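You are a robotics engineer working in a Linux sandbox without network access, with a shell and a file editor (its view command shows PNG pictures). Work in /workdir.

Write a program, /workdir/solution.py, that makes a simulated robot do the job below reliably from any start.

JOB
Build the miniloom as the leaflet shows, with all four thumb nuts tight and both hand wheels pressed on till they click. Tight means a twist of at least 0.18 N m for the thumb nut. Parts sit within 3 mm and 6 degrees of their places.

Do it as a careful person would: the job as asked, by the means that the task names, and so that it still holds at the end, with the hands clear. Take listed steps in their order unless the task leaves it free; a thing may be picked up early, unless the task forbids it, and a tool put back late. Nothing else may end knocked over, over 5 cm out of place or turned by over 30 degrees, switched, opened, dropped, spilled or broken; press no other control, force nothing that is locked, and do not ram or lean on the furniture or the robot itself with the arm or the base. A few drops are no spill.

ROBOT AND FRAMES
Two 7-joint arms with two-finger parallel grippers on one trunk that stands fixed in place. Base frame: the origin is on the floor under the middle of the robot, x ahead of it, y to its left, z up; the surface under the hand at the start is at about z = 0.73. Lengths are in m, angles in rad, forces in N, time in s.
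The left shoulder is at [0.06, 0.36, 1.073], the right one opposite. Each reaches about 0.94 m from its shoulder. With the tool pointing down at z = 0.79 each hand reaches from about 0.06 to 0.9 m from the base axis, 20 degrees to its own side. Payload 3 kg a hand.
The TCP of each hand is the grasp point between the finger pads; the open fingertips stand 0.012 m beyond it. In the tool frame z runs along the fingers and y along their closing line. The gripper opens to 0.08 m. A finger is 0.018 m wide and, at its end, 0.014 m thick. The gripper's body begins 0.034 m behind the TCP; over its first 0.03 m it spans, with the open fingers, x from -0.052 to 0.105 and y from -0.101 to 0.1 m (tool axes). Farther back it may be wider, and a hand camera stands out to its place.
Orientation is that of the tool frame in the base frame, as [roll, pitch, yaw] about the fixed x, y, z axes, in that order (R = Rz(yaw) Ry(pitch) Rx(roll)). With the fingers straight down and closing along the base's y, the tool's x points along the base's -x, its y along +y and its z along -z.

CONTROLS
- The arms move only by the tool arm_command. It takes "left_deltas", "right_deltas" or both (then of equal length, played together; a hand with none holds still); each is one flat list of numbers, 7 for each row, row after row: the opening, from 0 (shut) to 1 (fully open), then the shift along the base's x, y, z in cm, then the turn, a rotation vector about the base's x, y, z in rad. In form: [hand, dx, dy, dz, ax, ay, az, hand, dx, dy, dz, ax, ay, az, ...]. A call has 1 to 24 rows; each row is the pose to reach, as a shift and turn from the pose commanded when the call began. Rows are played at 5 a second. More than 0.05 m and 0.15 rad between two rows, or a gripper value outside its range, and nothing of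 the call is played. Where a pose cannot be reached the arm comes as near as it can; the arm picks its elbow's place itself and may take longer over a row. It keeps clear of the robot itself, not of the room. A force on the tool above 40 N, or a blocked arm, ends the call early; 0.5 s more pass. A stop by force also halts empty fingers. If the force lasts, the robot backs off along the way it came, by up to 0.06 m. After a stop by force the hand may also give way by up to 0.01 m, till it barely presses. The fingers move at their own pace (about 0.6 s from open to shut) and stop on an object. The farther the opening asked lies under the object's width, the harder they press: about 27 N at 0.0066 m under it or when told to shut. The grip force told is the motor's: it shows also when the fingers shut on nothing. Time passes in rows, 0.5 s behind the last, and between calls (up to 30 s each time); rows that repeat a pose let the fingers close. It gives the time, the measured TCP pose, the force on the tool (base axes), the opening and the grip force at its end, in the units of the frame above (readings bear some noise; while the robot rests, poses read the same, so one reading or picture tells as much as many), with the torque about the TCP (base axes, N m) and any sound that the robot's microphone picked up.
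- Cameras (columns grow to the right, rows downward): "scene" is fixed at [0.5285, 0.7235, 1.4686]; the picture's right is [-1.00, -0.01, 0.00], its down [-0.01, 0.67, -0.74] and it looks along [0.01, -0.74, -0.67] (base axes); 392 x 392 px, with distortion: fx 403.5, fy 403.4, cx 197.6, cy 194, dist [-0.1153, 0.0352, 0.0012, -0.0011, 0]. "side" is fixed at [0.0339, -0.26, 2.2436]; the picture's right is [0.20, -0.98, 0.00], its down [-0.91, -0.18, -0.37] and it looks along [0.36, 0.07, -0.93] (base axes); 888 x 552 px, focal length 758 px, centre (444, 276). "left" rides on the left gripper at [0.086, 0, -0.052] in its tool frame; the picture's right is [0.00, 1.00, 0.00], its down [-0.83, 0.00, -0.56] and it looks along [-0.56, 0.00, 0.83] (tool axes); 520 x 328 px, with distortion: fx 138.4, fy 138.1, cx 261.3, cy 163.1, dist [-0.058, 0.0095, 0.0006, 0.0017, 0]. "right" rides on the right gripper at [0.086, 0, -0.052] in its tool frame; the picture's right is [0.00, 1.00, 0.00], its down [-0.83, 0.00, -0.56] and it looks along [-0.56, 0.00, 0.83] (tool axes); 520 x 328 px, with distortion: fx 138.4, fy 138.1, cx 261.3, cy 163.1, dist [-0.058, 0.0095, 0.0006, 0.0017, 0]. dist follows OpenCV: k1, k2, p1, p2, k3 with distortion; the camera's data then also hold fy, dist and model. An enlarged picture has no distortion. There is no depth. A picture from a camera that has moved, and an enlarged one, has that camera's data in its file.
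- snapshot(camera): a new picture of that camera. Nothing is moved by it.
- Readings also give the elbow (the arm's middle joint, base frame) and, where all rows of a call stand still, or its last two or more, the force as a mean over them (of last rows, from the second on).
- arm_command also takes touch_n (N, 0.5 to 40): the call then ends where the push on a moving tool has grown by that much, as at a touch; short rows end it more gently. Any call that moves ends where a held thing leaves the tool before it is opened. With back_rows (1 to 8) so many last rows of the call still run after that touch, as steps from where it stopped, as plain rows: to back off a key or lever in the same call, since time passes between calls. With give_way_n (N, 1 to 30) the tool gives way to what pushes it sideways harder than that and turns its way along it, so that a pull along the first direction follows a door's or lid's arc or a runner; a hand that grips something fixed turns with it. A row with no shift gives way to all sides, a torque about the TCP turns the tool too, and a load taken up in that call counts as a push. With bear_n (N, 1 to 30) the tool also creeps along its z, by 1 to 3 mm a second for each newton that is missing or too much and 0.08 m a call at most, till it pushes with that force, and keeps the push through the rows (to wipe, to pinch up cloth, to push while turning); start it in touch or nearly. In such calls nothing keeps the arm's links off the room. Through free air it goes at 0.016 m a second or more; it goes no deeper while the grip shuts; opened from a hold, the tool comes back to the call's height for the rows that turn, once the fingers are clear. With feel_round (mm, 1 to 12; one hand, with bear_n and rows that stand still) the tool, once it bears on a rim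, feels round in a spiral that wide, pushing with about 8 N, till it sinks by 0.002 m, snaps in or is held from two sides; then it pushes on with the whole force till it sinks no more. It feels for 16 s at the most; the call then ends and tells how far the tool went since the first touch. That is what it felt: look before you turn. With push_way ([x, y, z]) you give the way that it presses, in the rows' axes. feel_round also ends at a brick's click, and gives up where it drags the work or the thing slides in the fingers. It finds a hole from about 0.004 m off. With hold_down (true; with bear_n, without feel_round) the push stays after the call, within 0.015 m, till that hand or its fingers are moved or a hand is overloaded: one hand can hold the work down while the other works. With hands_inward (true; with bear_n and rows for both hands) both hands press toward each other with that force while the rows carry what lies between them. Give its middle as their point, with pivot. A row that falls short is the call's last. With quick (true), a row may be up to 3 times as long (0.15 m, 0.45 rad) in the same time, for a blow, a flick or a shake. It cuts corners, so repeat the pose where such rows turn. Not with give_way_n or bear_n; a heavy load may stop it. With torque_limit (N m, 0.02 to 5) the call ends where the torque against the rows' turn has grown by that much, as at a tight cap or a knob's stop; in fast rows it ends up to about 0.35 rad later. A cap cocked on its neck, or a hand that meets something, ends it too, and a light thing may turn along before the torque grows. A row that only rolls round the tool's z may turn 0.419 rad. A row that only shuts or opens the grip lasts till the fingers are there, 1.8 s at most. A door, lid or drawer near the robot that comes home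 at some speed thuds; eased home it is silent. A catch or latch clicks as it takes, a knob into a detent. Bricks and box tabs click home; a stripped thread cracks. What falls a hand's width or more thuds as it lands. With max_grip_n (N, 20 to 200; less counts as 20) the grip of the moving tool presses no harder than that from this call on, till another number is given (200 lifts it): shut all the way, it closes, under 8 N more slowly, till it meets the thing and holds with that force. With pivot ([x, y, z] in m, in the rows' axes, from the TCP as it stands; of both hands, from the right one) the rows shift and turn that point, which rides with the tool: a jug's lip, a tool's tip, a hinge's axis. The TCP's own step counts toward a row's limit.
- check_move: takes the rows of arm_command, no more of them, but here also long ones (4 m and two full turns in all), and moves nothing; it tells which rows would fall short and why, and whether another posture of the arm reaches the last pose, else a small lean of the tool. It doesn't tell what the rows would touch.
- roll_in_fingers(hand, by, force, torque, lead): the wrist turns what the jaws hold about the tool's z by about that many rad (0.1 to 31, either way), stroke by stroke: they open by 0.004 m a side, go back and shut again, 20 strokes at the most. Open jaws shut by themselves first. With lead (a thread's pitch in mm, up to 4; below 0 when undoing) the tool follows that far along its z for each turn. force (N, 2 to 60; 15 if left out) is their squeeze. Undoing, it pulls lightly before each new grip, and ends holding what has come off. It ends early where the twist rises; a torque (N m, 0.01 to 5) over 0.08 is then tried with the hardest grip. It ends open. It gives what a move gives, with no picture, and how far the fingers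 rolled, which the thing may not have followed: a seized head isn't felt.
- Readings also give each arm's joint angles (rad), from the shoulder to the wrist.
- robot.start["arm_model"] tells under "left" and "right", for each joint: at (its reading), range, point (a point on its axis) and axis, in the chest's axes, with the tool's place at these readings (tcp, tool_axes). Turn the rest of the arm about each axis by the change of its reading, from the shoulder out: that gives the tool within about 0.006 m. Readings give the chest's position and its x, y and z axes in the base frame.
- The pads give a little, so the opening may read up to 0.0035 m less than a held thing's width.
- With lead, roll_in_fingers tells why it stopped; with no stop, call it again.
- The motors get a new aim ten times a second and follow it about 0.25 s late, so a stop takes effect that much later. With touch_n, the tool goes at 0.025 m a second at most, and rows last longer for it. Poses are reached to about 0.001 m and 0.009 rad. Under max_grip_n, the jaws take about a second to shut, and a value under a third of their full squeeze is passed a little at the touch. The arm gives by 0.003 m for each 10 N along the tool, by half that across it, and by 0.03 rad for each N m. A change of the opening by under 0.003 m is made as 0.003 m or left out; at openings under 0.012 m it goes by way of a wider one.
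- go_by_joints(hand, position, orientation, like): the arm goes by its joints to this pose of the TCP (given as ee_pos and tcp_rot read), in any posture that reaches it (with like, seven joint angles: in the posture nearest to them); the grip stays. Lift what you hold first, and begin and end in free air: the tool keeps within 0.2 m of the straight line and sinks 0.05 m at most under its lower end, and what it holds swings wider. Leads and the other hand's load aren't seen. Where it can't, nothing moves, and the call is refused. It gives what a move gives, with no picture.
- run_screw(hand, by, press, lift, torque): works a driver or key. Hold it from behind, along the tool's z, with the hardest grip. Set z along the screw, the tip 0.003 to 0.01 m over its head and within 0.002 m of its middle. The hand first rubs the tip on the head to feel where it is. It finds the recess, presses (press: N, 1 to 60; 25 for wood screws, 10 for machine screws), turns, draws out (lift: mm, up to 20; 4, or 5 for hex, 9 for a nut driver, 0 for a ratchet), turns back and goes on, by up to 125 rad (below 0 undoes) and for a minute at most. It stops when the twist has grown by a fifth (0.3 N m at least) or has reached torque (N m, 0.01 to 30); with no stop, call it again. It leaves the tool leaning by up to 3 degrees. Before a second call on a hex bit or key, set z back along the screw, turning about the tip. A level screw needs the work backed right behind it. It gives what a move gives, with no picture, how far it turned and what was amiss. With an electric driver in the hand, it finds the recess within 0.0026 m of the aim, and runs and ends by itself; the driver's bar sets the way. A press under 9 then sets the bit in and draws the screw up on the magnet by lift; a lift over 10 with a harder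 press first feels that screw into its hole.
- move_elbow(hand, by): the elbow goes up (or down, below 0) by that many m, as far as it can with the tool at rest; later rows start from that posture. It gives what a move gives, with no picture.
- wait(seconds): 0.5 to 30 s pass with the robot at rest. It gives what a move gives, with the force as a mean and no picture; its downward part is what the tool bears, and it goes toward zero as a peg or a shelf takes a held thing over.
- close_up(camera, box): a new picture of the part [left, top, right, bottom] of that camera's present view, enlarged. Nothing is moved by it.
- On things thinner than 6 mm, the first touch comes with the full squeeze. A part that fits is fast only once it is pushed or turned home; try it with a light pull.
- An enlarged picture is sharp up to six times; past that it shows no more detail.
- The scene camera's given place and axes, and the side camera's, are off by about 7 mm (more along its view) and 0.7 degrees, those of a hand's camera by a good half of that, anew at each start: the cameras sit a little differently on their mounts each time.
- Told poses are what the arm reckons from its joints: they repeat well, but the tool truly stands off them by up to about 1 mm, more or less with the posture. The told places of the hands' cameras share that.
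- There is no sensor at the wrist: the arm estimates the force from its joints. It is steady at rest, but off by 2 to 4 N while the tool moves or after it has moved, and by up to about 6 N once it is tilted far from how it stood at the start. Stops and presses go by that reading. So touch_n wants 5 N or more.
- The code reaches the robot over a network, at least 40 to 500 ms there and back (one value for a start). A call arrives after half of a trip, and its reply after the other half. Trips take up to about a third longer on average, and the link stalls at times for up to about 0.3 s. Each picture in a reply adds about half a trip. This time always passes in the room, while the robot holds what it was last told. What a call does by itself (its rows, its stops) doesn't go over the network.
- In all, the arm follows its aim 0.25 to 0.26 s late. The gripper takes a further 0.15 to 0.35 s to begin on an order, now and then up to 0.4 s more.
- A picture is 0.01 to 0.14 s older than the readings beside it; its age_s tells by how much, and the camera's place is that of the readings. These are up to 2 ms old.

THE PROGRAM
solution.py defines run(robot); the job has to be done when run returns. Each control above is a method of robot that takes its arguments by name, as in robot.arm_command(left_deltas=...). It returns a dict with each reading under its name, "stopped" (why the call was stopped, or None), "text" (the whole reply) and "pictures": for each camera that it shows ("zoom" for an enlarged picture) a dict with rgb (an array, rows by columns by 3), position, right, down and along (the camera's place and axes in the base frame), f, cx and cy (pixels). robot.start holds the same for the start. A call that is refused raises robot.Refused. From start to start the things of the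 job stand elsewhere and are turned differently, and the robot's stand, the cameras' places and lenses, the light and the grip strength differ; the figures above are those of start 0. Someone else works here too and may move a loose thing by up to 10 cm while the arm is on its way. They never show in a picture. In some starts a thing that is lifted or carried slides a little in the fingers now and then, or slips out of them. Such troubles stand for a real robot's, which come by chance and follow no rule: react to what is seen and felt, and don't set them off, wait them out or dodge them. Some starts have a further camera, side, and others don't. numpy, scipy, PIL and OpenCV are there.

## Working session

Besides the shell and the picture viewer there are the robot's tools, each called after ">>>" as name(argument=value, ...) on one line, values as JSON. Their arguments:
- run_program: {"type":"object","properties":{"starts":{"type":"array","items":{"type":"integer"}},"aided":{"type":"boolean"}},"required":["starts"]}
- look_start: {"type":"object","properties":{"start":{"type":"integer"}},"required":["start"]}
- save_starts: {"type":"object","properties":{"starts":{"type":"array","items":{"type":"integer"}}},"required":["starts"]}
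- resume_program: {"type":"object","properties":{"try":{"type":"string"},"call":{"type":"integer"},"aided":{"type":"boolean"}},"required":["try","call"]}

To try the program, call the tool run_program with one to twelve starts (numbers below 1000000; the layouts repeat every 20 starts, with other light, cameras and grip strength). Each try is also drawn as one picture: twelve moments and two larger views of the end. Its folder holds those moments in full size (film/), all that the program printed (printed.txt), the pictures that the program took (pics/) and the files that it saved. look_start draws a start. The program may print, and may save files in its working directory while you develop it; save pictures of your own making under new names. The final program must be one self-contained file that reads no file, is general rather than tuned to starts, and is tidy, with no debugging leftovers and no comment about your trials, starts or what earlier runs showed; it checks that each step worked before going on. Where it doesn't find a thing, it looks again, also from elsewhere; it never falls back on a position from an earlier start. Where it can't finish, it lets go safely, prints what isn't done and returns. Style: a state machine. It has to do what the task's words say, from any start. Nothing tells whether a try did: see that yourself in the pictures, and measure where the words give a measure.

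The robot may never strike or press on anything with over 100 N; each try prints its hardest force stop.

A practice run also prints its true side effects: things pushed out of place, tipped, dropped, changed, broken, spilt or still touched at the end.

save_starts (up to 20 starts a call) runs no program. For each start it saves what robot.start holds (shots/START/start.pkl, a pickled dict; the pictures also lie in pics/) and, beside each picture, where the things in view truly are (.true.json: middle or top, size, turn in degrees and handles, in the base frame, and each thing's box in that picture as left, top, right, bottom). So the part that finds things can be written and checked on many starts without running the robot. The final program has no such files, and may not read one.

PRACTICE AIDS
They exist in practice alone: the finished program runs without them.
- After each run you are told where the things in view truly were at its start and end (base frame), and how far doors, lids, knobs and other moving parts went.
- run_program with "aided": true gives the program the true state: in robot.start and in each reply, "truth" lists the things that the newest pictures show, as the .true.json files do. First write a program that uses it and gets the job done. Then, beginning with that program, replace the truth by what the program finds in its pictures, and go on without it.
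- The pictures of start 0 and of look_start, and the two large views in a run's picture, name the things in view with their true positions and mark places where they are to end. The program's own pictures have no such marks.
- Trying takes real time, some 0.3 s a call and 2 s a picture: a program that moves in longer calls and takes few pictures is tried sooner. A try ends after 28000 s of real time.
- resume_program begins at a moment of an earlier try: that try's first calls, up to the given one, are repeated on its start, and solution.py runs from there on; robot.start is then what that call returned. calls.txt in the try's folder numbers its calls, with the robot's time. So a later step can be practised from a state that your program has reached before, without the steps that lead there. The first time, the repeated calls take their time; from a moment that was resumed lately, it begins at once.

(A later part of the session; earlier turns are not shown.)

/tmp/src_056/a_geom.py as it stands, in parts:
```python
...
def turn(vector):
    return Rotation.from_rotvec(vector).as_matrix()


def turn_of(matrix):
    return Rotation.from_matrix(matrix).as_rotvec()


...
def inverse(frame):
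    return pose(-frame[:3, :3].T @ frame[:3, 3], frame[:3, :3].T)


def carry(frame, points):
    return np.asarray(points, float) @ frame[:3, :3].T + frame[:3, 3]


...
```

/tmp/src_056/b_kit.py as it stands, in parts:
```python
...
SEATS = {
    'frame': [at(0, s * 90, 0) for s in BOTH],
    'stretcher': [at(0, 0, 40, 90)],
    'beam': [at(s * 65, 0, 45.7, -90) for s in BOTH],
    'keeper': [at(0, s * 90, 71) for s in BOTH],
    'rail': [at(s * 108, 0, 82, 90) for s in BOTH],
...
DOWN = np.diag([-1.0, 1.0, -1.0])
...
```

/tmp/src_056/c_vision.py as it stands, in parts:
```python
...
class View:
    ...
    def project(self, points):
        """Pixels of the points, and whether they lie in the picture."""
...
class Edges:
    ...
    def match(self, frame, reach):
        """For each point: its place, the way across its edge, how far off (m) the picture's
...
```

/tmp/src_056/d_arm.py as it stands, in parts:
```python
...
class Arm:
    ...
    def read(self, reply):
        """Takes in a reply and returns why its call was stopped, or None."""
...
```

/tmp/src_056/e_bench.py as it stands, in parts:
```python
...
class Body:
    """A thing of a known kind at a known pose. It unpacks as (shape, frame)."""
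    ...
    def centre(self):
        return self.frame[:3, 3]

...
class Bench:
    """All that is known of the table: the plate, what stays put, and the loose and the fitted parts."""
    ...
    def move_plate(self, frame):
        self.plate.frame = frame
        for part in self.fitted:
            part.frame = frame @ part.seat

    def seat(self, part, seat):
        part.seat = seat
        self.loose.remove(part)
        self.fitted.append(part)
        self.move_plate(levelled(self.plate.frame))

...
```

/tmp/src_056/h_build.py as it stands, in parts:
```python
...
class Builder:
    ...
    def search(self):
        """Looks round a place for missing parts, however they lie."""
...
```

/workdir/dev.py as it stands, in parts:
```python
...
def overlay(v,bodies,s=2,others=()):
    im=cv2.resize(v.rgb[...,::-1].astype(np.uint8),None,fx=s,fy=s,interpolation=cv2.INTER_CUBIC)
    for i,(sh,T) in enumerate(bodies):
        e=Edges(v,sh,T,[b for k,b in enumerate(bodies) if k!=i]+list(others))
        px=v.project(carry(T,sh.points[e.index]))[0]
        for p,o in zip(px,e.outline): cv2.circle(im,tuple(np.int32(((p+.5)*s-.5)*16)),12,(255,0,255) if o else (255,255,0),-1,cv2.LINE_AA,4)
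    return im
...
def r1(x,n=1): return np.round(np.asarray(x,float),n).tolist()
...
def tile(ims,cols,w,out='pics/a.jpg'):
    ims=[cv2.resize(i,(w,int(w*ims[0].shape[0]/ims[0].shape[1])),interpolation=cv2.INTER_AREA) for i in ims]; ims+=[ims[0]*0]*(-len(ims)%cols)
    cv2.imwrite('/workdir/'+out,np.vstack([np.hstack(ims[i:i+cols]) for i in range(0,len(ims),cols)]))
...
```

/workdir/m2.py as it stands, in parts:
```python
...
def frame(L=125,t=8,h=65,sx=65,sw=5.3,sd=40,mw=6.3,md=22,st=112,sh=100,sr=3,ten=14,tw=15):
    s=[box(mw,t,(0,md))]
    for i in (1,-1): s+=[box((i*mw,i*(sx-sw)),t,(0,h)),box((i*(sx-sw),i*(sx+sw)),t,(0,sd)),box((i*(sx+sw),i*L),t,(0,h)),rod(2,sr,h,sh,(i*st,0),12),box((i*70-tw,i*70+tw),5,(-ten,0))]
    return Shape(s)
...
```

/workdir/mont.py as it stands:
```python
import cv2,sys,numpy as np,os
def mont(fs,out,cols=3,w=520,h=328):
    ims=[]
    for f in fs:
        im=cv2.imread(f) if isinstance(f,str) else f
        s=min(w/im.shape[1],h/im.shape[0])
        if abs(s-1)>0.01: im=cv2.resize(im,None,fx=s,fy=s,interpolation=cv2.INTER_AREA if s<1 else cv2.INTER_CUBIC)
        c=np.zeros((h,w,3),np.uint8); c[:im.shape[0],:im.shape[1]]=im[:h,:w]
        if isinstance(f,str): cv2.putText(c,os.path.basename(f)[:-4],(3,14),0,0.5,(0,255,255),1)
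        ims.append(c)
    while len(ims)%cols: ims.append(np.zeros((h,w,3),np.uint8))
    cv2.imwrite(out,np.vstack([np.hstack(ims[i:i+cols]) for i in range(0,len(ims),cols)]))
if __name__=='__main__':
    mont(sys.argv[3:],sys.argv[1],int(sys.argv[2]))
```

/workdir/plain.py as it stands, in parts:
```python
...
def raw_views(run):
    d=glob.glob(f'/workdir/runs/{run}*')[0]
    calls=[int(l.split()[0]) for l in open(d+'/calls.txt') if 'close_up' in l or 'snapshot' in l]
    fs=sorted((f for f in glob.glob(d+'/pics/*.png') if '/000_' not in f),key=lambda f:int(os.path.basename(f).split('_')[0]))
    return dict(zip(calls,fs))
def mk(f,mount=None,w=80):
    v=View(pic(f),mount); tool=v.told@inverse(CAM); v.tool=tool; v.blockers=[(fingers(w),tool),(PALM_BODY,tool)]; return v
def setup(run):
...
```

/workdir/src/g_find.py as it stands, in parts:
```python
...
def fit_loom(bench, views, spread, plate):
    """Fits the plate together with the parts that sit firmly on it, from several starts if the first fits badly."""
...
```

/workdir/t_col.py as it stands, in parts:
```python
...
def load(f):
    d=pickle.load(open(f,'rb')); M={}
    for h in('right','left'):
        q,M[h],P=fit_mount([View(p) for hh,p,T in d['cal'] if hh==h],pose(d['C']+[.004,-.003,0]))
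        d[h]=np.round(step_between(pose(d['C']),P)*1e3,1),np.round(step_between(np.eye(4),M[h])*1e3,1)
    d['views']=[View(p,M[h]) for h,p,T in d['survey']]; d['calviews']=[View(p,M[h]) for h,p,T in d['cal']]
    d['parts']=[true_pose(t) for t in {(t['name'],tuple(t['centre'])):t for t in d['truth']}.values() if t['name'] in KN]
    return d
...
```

```bash
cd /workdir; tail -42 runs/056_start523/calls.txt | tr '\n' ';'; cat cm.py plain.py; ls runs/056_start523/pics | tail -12
```

```text
824 1564.0 s go_by_joints;825 1564.1 s close_up;826 1567.3 s arm_command;827 1567.4 s close_up;828 1569.2 s check_move;829 1569.3 s check_move;830 1573.6 s arm_command;831 1573.8 s close_up;832 1577.1 s arm_command;833 1579.3 s arm_command;834 1581.2 s arm_command;835 1583.0 s arm_command;836 1587.8 s arm_command;837 1588.9 s arm_command;838 1589.0 s close_up;839 1591.2 s arm_command;840 1591.3 s close_up;841 1592.7 s arm_command;842 1597.7 s arm_command;843 1598.9 s arm_command;844 1600.9 s arm_command;845 1601.0 s close_up;846 1602.4 s arm_command;847 1603.7 s arm_command;848 1606.6 s arm_command;849 1611.4 s arm_command;850 1611.7 s close_up;851 1613.7 s arm_command;852 1613.8 s close_up;853 1615.9 s arm_command;854 1616.1 s close_up;855 1617.4 s arm_command;856 1618.7 s arm_command;857 1621.2 s arm_command;858 1625.3 s arm_command;859 1625.5 s close_up;860 1627.8 s arm_command;861 1630.0 s arm_command;862 1632.5 s arm_command;863 1632.6 s close_up;864 1632.9 s close_up;865 1637.4 s arm_command;"""montage of a run's pictures by call range: cm.py RUN FROM TO [out]"""
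import sys,glob,os,cv2,numpy as np
from mont import mont
run,a,b=sys.argv[1],int(sys.argv[2]),int(sys.argv[3])
d=glob.glob(f'/workdir/runs/{run}*')[0]
calls=[int(l.split()[0]) for l in open(d+'/calls.txt') if 'close_up' in l or 'snapshot' in l]
fs=sorted((f for f in glob.glob(d+'/pics/*.png') if '/000_' not in f),key=lambda f:int(os.path.basename(f).split('_')[0]))
ims=[]
for c,f in zip(calls,fs):
    if a<=c<=b:
        im=cv2.imread(f); s=min(400/im.shape[1],260/im.shape[0]); im=cv2.resize(im,None,fx=s,fy=s,interpolation=cv2.INTER_AREA)
        cv2.putText(im,str(c),(3,16),0,0.6,(0,255,255),2); ims.append(im)
mont(ims,sys.argv[4] if len(sys.argv)>4 else '/tmp/m.png',4,400,260); print(len(ims))
"""views of a run without dev logs"""
from dev import *
def raw_views(run):
    d=glob.glob(f'/workdir/runs/{run}*')[0]
    calls=[int(l.split()[0]) for l in open(d+'/calls.txt') if 'close_up' in l or 'snapshot' in l]
    fs=sorted((f for f in glob.glob(d+'/pics/*.png') if '/000_' not in f),key=lambda f:int(os.path.basename(f).split('_')[0]))
    return dict(zip(calls,fs))
def mk(f,mount=None,w=80):
    v=View(pic(f),mount); tool=v.told@inverse(CAM); v.tool=tool; v.blockers=[(fingers(w),tool),(PALM_BODY,tool)]; return v
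def setup(run):
    R=raw_views(run); fs=list(R.values())
    plate=find_base(mk(fs[0]),[]); M={}; plates=[]
    for h,sub in (('right',fs[1:7]),('left',fs[7:13])):
        views=[mk(f) for f in sub]
        starts=[shifted(plate,0.012*way) for way in (0*X,X,-X,Y,-Y)]
        a,M[h],plate=max((fit_mount(views,s) for s in starts),key=lambda f:f[0]); plates.append(plate)
    bench=Bench(nudged(plates[0],step_between(*plates)/2))
    sv=[mk(f,M['left' if i<4 else 'right']) for i,f in enumerate(fs[13:23])]
    return R,M,bench,sv
916_zoom.json
916_zoom.png
918_zoom.json
918_zoom.png
920_zoom.json
920_zoom.png
925_zoom.json
925_zoom.png
929_zoom.json
929_zoom.png
930_zoom.json
930_zoom.png
```

View /workdir/runs/056_start523/film.png

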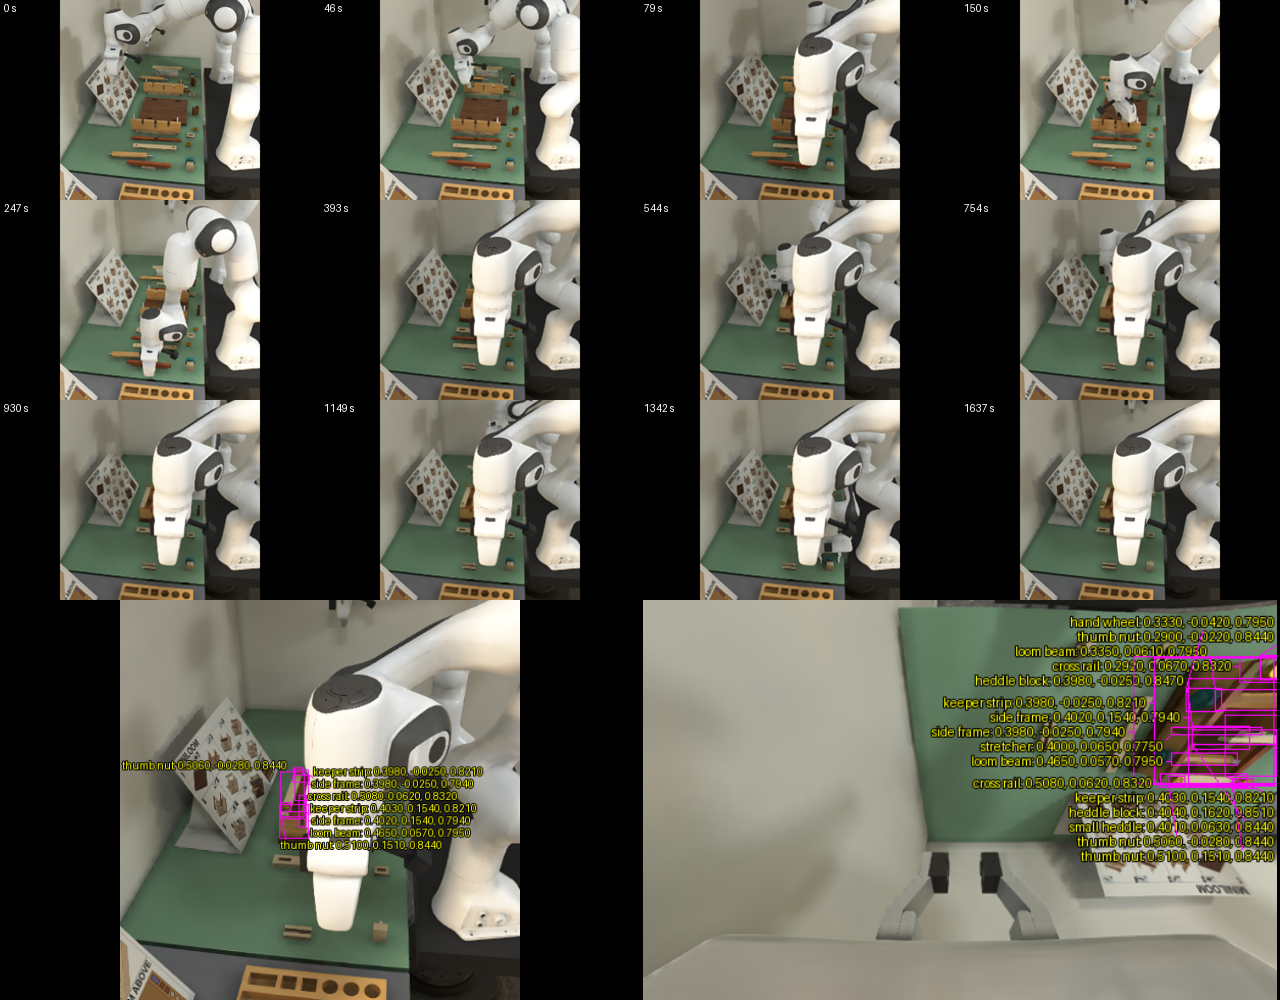

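```bash
cd /workdir && python3 - <<'E'
from plain import *
R=raw_views('056_start523'); cs=[c for c in R if c>=838]; print(cs)
ims=[]
for c in cs:
    im=cv2.imread(R[c]); s=min(640/im.shape[1],480/im.shape[0]); im=cv2.resize(im,None,fx=s,fy=s,interpolation=cv2.INTER_AREA)
    o=np.zeros((480,640,3),np.uint8); o[:im.shape[0],:im.shape[1]]=im; cv2.putText(o,str(c),(3,20),0,.7,(0,255,255),2); ims.append(o)
tile(ims[-9:],3,600)
E
grep -n "block" src/b_kit.py; sed -n 1,110p src/b_kit.py | sed -n 20,82p
```

```text
[838, 840, 845, 850, 852, 854, 859, 863, 864]
36:    'block': Shape([box((s * 4.6, s * 18), 8, (0, 52)) for s in BOTH] + [box(4.6, 8, (0, 38)), box(10, 4, (-9, 0))]),
39:    'block rest': Shape([box(18, 12.3, (0, 13))], [box(10.5, 4.5, (2, 13))]),
52:RESTS += [('block rest', at(-155, s * 184.7, -PLATE)) for s in BOTH]
68:    'block': [at(0, s * 90, 76) for s in BOTH],
74:           'wheel': (13,), 'block': (9,), 'heddle': (78, 14)}
88:    'block': ((0.44, 0.14, -0.48), (0.14, 0.12, 0.30)),
                   box((s * 70.5, s * 125), 8, (0, 66)), box((s * 55, s * 85), 5, (-13, 0)),
                   rod(2, 3, 66, 101, (s * 108, 0), 12)]
    return Shape(solids)


BEAM_TIP = Shape([rod(0, 3.2, 99, 111, facets=12)], spacing=1.2)
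SHAPES = {
    'base': Shape([box(130, 110, (-PLATE, 0))],
                  [box((s * 54.7, s * 85.3), (t * 84.7, t * 95.3), (-15, 0)) for s in BOTH for t in BOTH]),
    'frame': side_frame_shape(),
    'stretcher': Shape([box(98, 6, (-16, 0)), box(81.5, 3.2, (-30, -16))]),
    'beam': Shape([rod(0, 14.07, -79.7, 79.7, facets=8, smooth=False), rod(0, 5, -100, 99, facets=12), *BEAM_TIP.solids]),
    'keeper': Shape([box(125, 8, 5)], [rod(2, 3.6, -5, 5, (s * 108, 0), 16) for s in BOTH] + [box(10.4, 4.4, 5)]),
    'rail': Shape([box(105, 12, 6)], [rod(2, 3.8, -6, 6, (s * 90, 0), 16) for s in BOTH]),
    'nut': Shape([rod(2, 12.7, -2, 6), rod(2, 7, -6, -2, facets=16)], [rod(2, 3.3, -6, 6, facets=16)]),
    'wheel': Shape([rod(0, 21, -7, 7, facets=32), rod(0, 12.4, 7, 13)]),
    'block': Shape([box((s * 4.6, s * 18), 8, (0, 52)) for s in BOTH] + [box(4.6, 8, (0, 38)), box(10, 4, (-9, 0))]),
    'heddle': Shape([box(102, 4, (-18, 0)), box(79, 1, (-70, -18)), box(81, 4, (-82, -70))]),
    'frame rest': Shape([box(99.5, 15.3, (0, 17))], [box((s * 54.7, s * 85.3), 5.3, (2, 17)) for s in BOTH]),
    'block rest': Shape([box(18, 12.3, (0, 13))], [box(10.5, 4.5, (2, 13))]),
    'wheel rest': Shape([box(15, 10, (0, 42))]),
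    'stretcher rest': Shape([box(30, (s * 3.6, s * 15), (0, 14)) for s in BOTH]),
    'heddle rest': Shape([box(40, (s * 4.4, s * 12.4), (0, 16)) for s in BOTH]),
    'leaflet': Shape([Prism([(0, 0), (274, 115), (274, 120), (0, 120)], 1, -212, 212)], spacing=7),
    'tray': Shape([box(155, (0, 300), (0, 33))], spacing=6),
    'table': Shape([box((-222, 425), (-752, 462), (-10, 0))], spacing=100),
    'wall': Shape([box(500, 10, (0, 600))], spacing=10),
}

# The kit's rests, and the parts that may stand in them, round the base plate.
RESTS = [('stretcher rest', at(25, 403, -PLATE)), ('heddle rest', at(25, -403, -PLATE))]
RESTS += [('frame rest', at(25, s * 180, -PLATE)) for s in BOTH]
RESTS += [('block rest', at(-155, s * 184.7, -PLATE)) for s in BOTH]
RESTS += [('wheel rest', at(-155, y, -PLATE)) for y in (395, -375)]
SURROUNDINGS = [('tray', at(-15, 512, -PLATE)), ('leaflet', at(195, 725, -PLATE)), ('wall', at(0, -775, -PLATE))]
RESTING = [('heddle', at(25, -403, 64)), ('stretcher', at(25, 403, 12))]
RESTING += [('frame', at(25, s * 180, -3.5)) for s in BOTH]
RESTING += [('wheel', at(-155, y, 11, -90)) for y in (378, -392)]

# The leaflet's steps, in order: the kind of part and its seats in the loom.
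SEATS = {
    'frame': [at(0, s * 90, 0) for s in BOTH],
    'stretcher': [at(0, 0, 40, 90)],
    'beam': [at(s * 65, 0, 45.7, -90) for s in BOTH],
    'keeper': [at(0, s * 90, 71) for s in BOTH],
    'rail': [at(s * 108, 0, 82, 90) for s in BOTH],
    'nut': [at(s * 108, t * 90, 94) for s in BOTH for t in BOTH],
    'wheel': [at(s * 65, -107, 45.7, -90) for s in BOTH],
    'block': [at(0, s * 90, 76) for s in BOTH],
    'heddle': [at(0, 0, 132, 90)],
}

# How far short of its seat a part first meets the loom, and where it meets it again.
ENTRIES = {'frame': (13,), 'stretcher': (56,), 'beam': (34,), 'keeper': (35,), 'rail': (25,), 'nut': (13,),
           'wheel': (13,), 'block': (9,), 'heddle': (78, 14)}

# Colours as tints() gives them (red over green, green over blue, brightness), and their spreads.
COLOURS = {
    'table': ((0.00, 0.00, -0.01), (0.03, 0.05, 0.30)),
    'rest': ((0.30, 0.03, -0.10), (0.07, 0.12, 0.38)),
    'base': ((0.54, 0.09, -0.18), (0.07, 0.12, 0.30)),
    'frame': ((0.43, 0.27, 0.20), (0.08, 0.12, 0.30)),
    'stretcher': ((0.66, 0.16, 0.06), (0.10, 0.12, 0.35)),
```

View /workdir/pics/a.jpg

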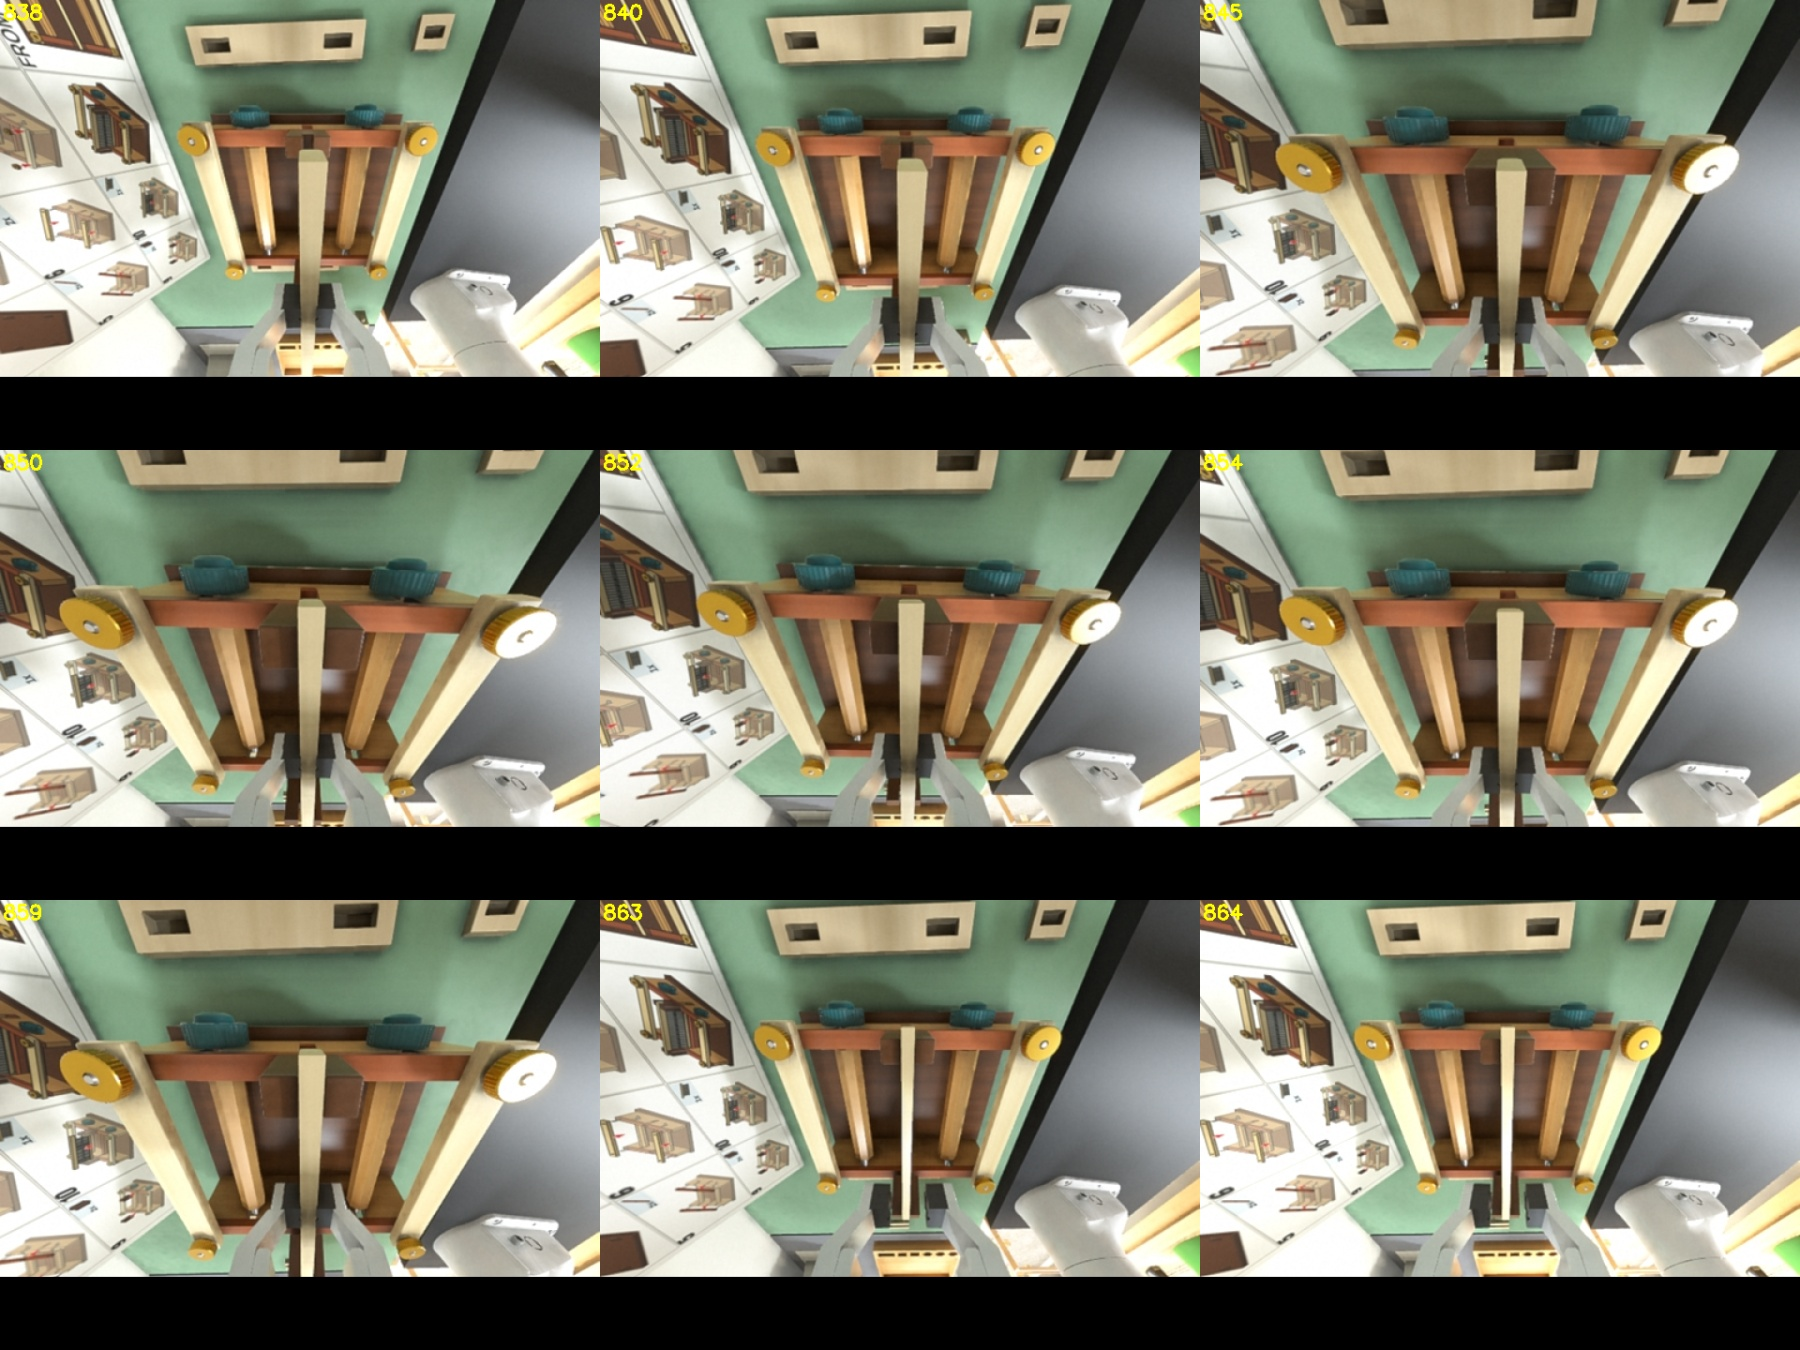

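```bash
cd /workdir && cat > /tmp/s523.py <<'E'
from plain import *
import pickle
R,M,bench,sv=setup('056_start523')
pickle.dump((M,bench.origin),open('/tmp/s523.pkl','wb'))
E
python3 /tmp/s523.py; cat > /tmp/t523.py <<'E'
from plain import *
import pickle
R=raw_views('056_start523'); M,O=pickle.load(open('/tmp/s523.pkl','rb'))
b=Bench(O)
for k in SEATS:
    for s in SEATS[k]:
        p=Body(k,O@s); b.loose.append(p); b.seat(p,s)
hed=b.fitted[-1]; b.fitted.remove(hed)
V={c:mk(R[c],M['right'],8 if c<860 else 30) for c in R if c>=838}
F=fit_loom(b,[V[863]],6,b.plate.frame); b.move_plate(F.frame); print(F.quality,r1(F.frame[:3,3]*1e3),np.degrees(np.arctan2(F.frame[1,0],F.frame[0,0])))
far=max((p for p in b.fitted if p.kind=='block'),key=lambda p:p.centre[1])
ims=[]
for c,v in V.items():
    print(c,'tool in loom',r1(carry(inverse(b.plate.frame),v.tool[:3,3])*1e3),r1(turn_of((inverse(b.plate.frame)@v.tool)[:3,:3]@(turn(Z*np.pi/2)@DOWN).T)*1e3,0))
    im=overlay(v,[(far.shape,far.frame)],3,[]); px=v.project(carry(far.frame,np.array([[0,0,.03]])))[0][0]*3
    x,y=np.int32(px); im=cv2.copyMakeBorder(im,400,400,400,400,0)[y+150:y+650,x+150:x+650].copy(); cv2.putText(im,str(c),(3,20),0,.7,(0,255,255),2); ims.append(im)
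tile(ims,5,380)
E
python3 /tmp/t523.py
```

```text
0.7693607207990304 [401.2, 64.3, 749.4] -1.6888173812444578
838 tool in loom [-0.2, -27.1, 227.7] [5.0, -6.0, -4.0]
840 tool in loom [0.4, -25.1, 210.9] [12.0, 4.0, -3.0]
845 tool in loom [0.2, -26.4, 148.2] [14.0, -2.0, -1.0]
850 tool in loom [-1.1, -33.2, 134.3] [37.0, -10.0, 18.0]
852 tool in loom [-0.6, -33.5, 152.0] [39.0, -10.0, 18.0]
854 tool in loom [1.3, -28.5, 148.6] [21.0, -0.0, 2.0]
859 tool in loom [0.6, -29.7, 130.3] [-36.0, 2.0, -1.0]
863 tool in loom [-0.1, -26.1, 200.1] [14.0, -4.0, -1.0]
864 tool in loom [-0.1, -26.1, 200.0] [13.0, -4.0, -1.0]
```

View /workdir/pics/a.jpg

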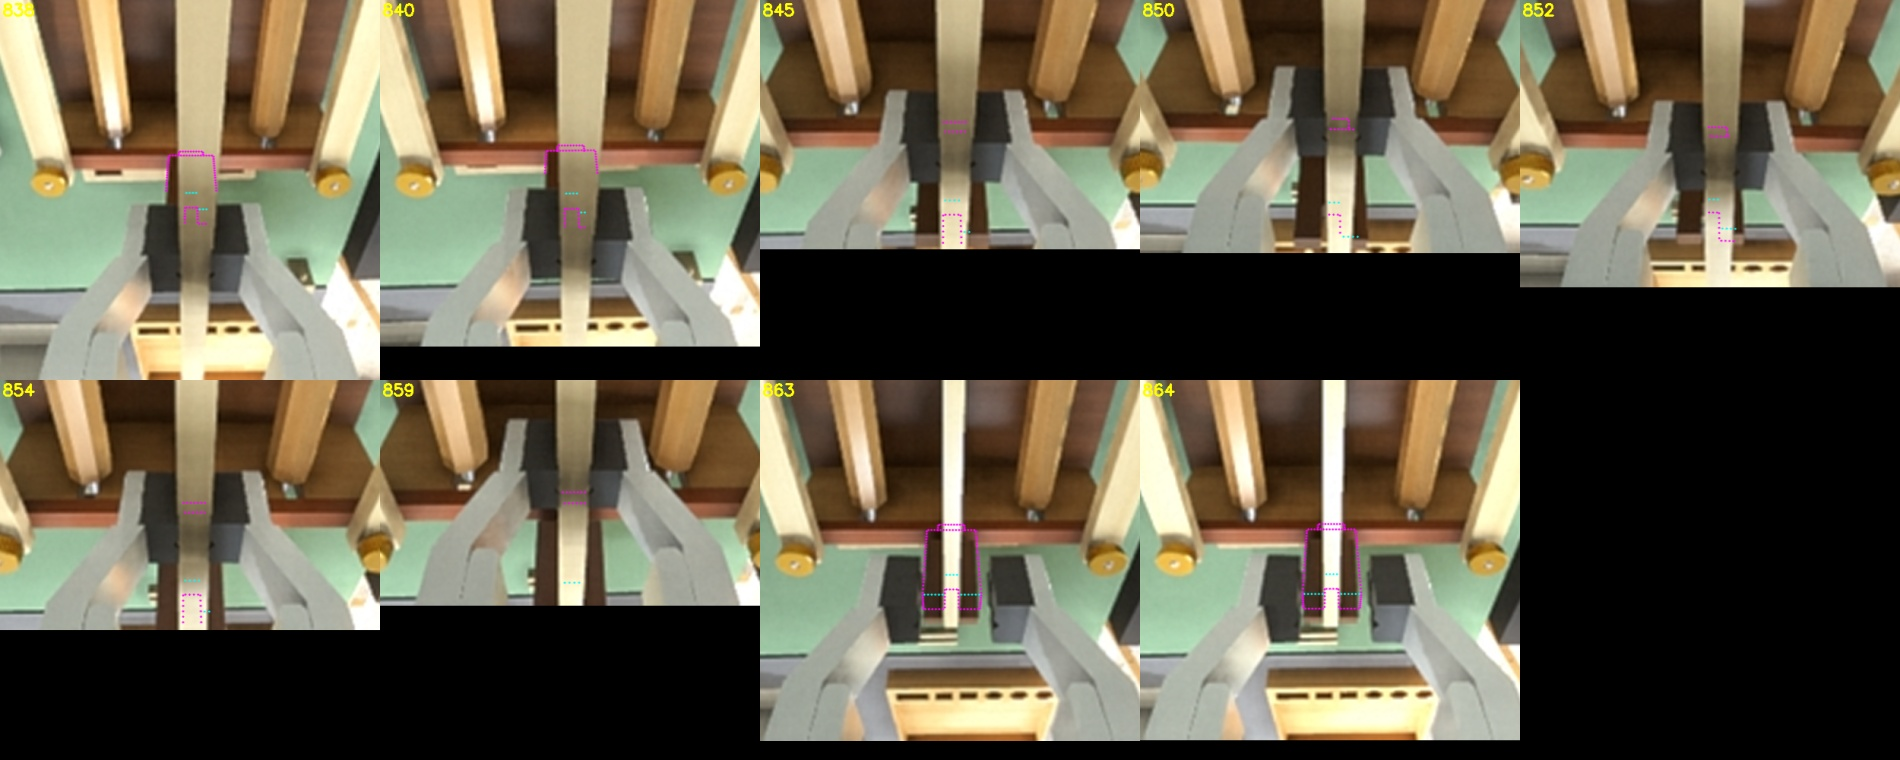

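```bash
cd /workdir; cat > /tmp/h2.py <<'E'
import glob,re
for f in sorted(glob.glob('/workdir/runs/0[345]*/log.txt')):
    L=open(f).read().split('\n'); kind=None; out=[]
    for i,l in enumerate(L):
        m=re.search(r'approach == \w+ (\w+) mid (-?\d+)',l)
        if m: kind=m.group(1)
        m=re.match(r'(\d+) t\d+ r\d+ insert short (\S+)',l)
        if m and kind=='heddle' and float(m.group(2))<40:
            j=i+1; s=''
            while j<len(L) and L[j].startswith('   '):
                if L[j].startswith('      at'): s+=L[j][8:]
                if 'feel:' in L[j]: s+=' FEEL'
                j+=1
            out.append(m.group(1)+s+' ->'+L[j].split()[3])
    if any('FEEL' in o for o in out): print(f.split('/')[-2],' ; '.join(out)[:230])
    elif out: print('plain',end=' ')
E
python3 /tmp/h2.py | sed 's/\(plain \)\+/&\n/' | awk '/^plain/{n+=NF;next}{print}END{print "no feel:",n}'
```

```text
033_start115 913 [0.8, -2.6, 18.2] FEEL ->centre
034_start126 776 [0.6, -1.9, 18.6] FEEL [-0.6, -7.0, 6.8] FEEL [0.9, -2.8, 1.1] ->release
034_start128 842 [-0.0, -2.4, 16.3] FEEL [0.9, -2.9, 0.2] ->release
034_start147 916 [-0.4, -0.3, 14.7] FEEL [-0.7, 0.3, 2.7] ->release
035_start123 812 [-0.5, 2.9, 9.8] FEEL [0.2, 6.9, 0.9] ->release
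036_start163 911 [0.6, -2.7, 18.0] FEEL [0.0, -3.2, 1.5] ->release
036_start183 812 [1.2, -2.7, 18.9] FEEL [1.4, -5.9, 7.2] FEEL [-0.1, -3.0, 1.7] ->release
043_start303 895 [-0.7, -0.2, 15.0] FEEL [0.1, -4.3, 7.8] FEEL [1.1, -2.8, 2.3] ->release
043_start332 1016 [0.3, -0.2, 6.9] FEEL ->retry ; 1027 [-0.3, -2.6, 10.6] FEEL [0.2, -1.8, -1.1] ->release
043_start394 779 [0.7, -3.0, 12.5] FEEL [0.2, 1.7, 0.9] ->release
046_start504 877 [0.8, 3.2, 15.7] FEEL [-0.8, 4.8, 6.7] FEEL [0.8, 3.1, 1.3] ->release
046_start510 768 [0.7, -2.1, 18.0] FEEL [-0.0, -3.0, 0.4] ->release
050_start463 1354 [0.3, -2.0, 18.4] FEEL [-0.1, -2.7, 1.4] ->release
050_start475 855 [1.2, -2.3, 17.9] FEEL ->release
050_start479 824 [-1.7, 5.8, 5.8] FEEL ->release
054_start463 872 [0.3, 1.2, 12.1] FEEL [-0.1, 5.1, 0.8] ->release
054_start479 810 [0.7, -2.6, 18.8] FEEL [0.9, -3.4, 1.9] ->release
054_start494 808 [-0.6, 0.2, 10.4] FEEL [-0.3, 3.4, 2.2] ->release
no feel: 60
```

```bash
cd /workdir && grep -n "ENTRIES\|entries\|guided\|FOOT_PAST\|UNSEEN\|LEEWAY" src/*.py | cut -c1-170; grep -n "def likenesses" -A8 src/*.py; grep -n "def way_out" -A8 src/*.py; python3 -c "
import json;print(json.load(open('shots/300/pics/000_right.true.json')) if 0 else '')"; ls shots/300/pics | head; python3 -c "
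import json,glob
j=json.load(open(glob.glob('shots/300/pics/*scene*.true.json')[0])); print(str(j)[:900])"
```

```text
src/b_kit.py:73:ENTRIES = {'frame': (13,), 'stretcher': (56,), 'beam': (34,), 'keeper': (35,), 'rail': (25,), 'nut': (13,),
src/h_build.py:12:LEEWAY = {'nut': 9.5, 'wheel': 4, 'heddle': 5.5}
src/h_build.py:13:FOOT_PAST_BLOCKS, UNSEEN_SLIDE = 40, 3.5
src/h_build.py:31:        self.views, self.entries, self.flaws = [], [], []
src/h_build.py:147:    def guided(self):
src/h_build.py:149:        return self.job.kind == 'heddle' and self.job.target.seat is not None and self.shortfall() < FOOT_PAST_BLOCKS
src/h_build.py:152:        """Finds the held part in a new picture, which it returns. A guided heddle is too hidden for that."""
src/h_build.py:160:        if not self.guided():
src/h_build.py:292:        clear = ENTRIES[job.kind][0] + 10
src/h_build.py:447:        self.entries, self.attempts, self.arm.sounds = list(ENTRIES[job.kind]), 0, ''
src/h_build.py:476:        hover = self.goal(self.entries[0] + 22)
src/h_build.py:525:        hover = self.entries[0] + 5
src/h_build.py:536:        arm, part, entry = self.arm, self.job.part, self.entries[0]
src/h_build.py:552:        arm, kind, entry = self.arm, self.job.kind, self.entries[0]
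src/h_build.py:553:        depth, leeway = self.entries[1] + 5 if self.entries[1:] else -2, LEEWAY.get(kind, 3)
src/h_build.py:555:        if kind != 'heddle' or self.guided():
src/h_build.py:557:        leeway += UNSEEN_SLIDE * (kind == 'heddle')
src/h_build.py:570:        self.entries, self.attempts, self.proofs = self.entries[1:], 0, 0
src/h_build.py:577:        back = self.entries[0] + 10 - self.shortfall()
src/f_plan.py:142:def likenesses(kind):
src/f_plan.py-143-    """The turns of a part that leave it as good as before."""
src/f_plan.py-144-    if kind == 'wheel':
src/f_plan.py-145-        return [pose(rotation=turn(X * np.radians(roll))) for roll in range(-30, 31, 10)]
src/f_plan.py-146-    return [at(0, 0, 0, yaw) for yaw in range(0, 360, {'beam': 360, 'nut': 45}.get(kind, 180))]
src/f_plan.py-147-
src/f_plan.py-148-
src/f_plan.py-149-def on_peg(kind, frame):
src/f_plan.py-150-    return kind == 'wheel' and abs(frame[1, 0]) > 0.9 and frame[2, 3] > TABLE_Z + 0.026
src/f_plan.py:153:def way_out(kind, frame):
src/f_plan.py-154-    """The direction in which a part leaves its seat or rest."""
src/f_plan.py-155-    return frame[:3, 0] if on_peg(kind, frame) else Z
src/f_plan.py-156-
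src/f_plan.py-157-
src/f_plan.py-158-def way_in(tool):
src/f_plan.py-159-    """The most nearly upward direction in which the fingers slide along what is between them."""
src/f_plan.py-160-    return unit(Z - tool[2, 1] * tool[:3, 1])
src/f_plan.py-161-

000_left.json
000_left.png
000_left.true.json
000_right.json
000_right.png
000_right.true.json
000_scene.json
000_scene.png
000_scene.true.json
000_side.json
{'time_s': 0.0, 'things': [{'name': 'side frame', 'centre': [0.68, 0.045, 0.79], 'size': [0.016, 0.25, 0.114], 'yaw': -90.0, 'tilt': 0, 'foot_top_z': [0.733, 0.847], 'box': [95, 199, 190, 246]}, {'name': 'keeper strip', 'centre': [0.691, 0.092, 0.735], 'size': [0.016, 0.25, 0.01], 'yaw': -87.0, 'tilt': 0, 'foot_top_z': [0.73, 0.74], 'box': [86, 242, 181, 261]}, {'name': 'cross rail', 'centre': [0.703, 0.141, 0.736], 'size': [0.21, 0.024, 0.012], 'yaw': 1.0, 'tilt': 0, 'foot_top_z': [0.73, 0.742], 'box': [79, 252, 162, 273]}, {'name': 'loom beam', 'centre': [0.703, 0.22, 0.743], 'size': [0.026, 0.026, 0.211], 'yaw': -97.0, 'tilt': 90, 'foot_top_z': [0.73, 0.756], 'box': [66, 266, 148, 295]}, {'name': 'heddle block', 'centre': [0.602, 0.313, 0.76], 'size': [0.016, 0.036, 0.061], 'yaw': -46.0, 'tilt': 0, 'foot_top_z': [0.73, 0.791], 'box': [118, 297, 140, 328]}, {'name': 'side frame', 'cent
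```

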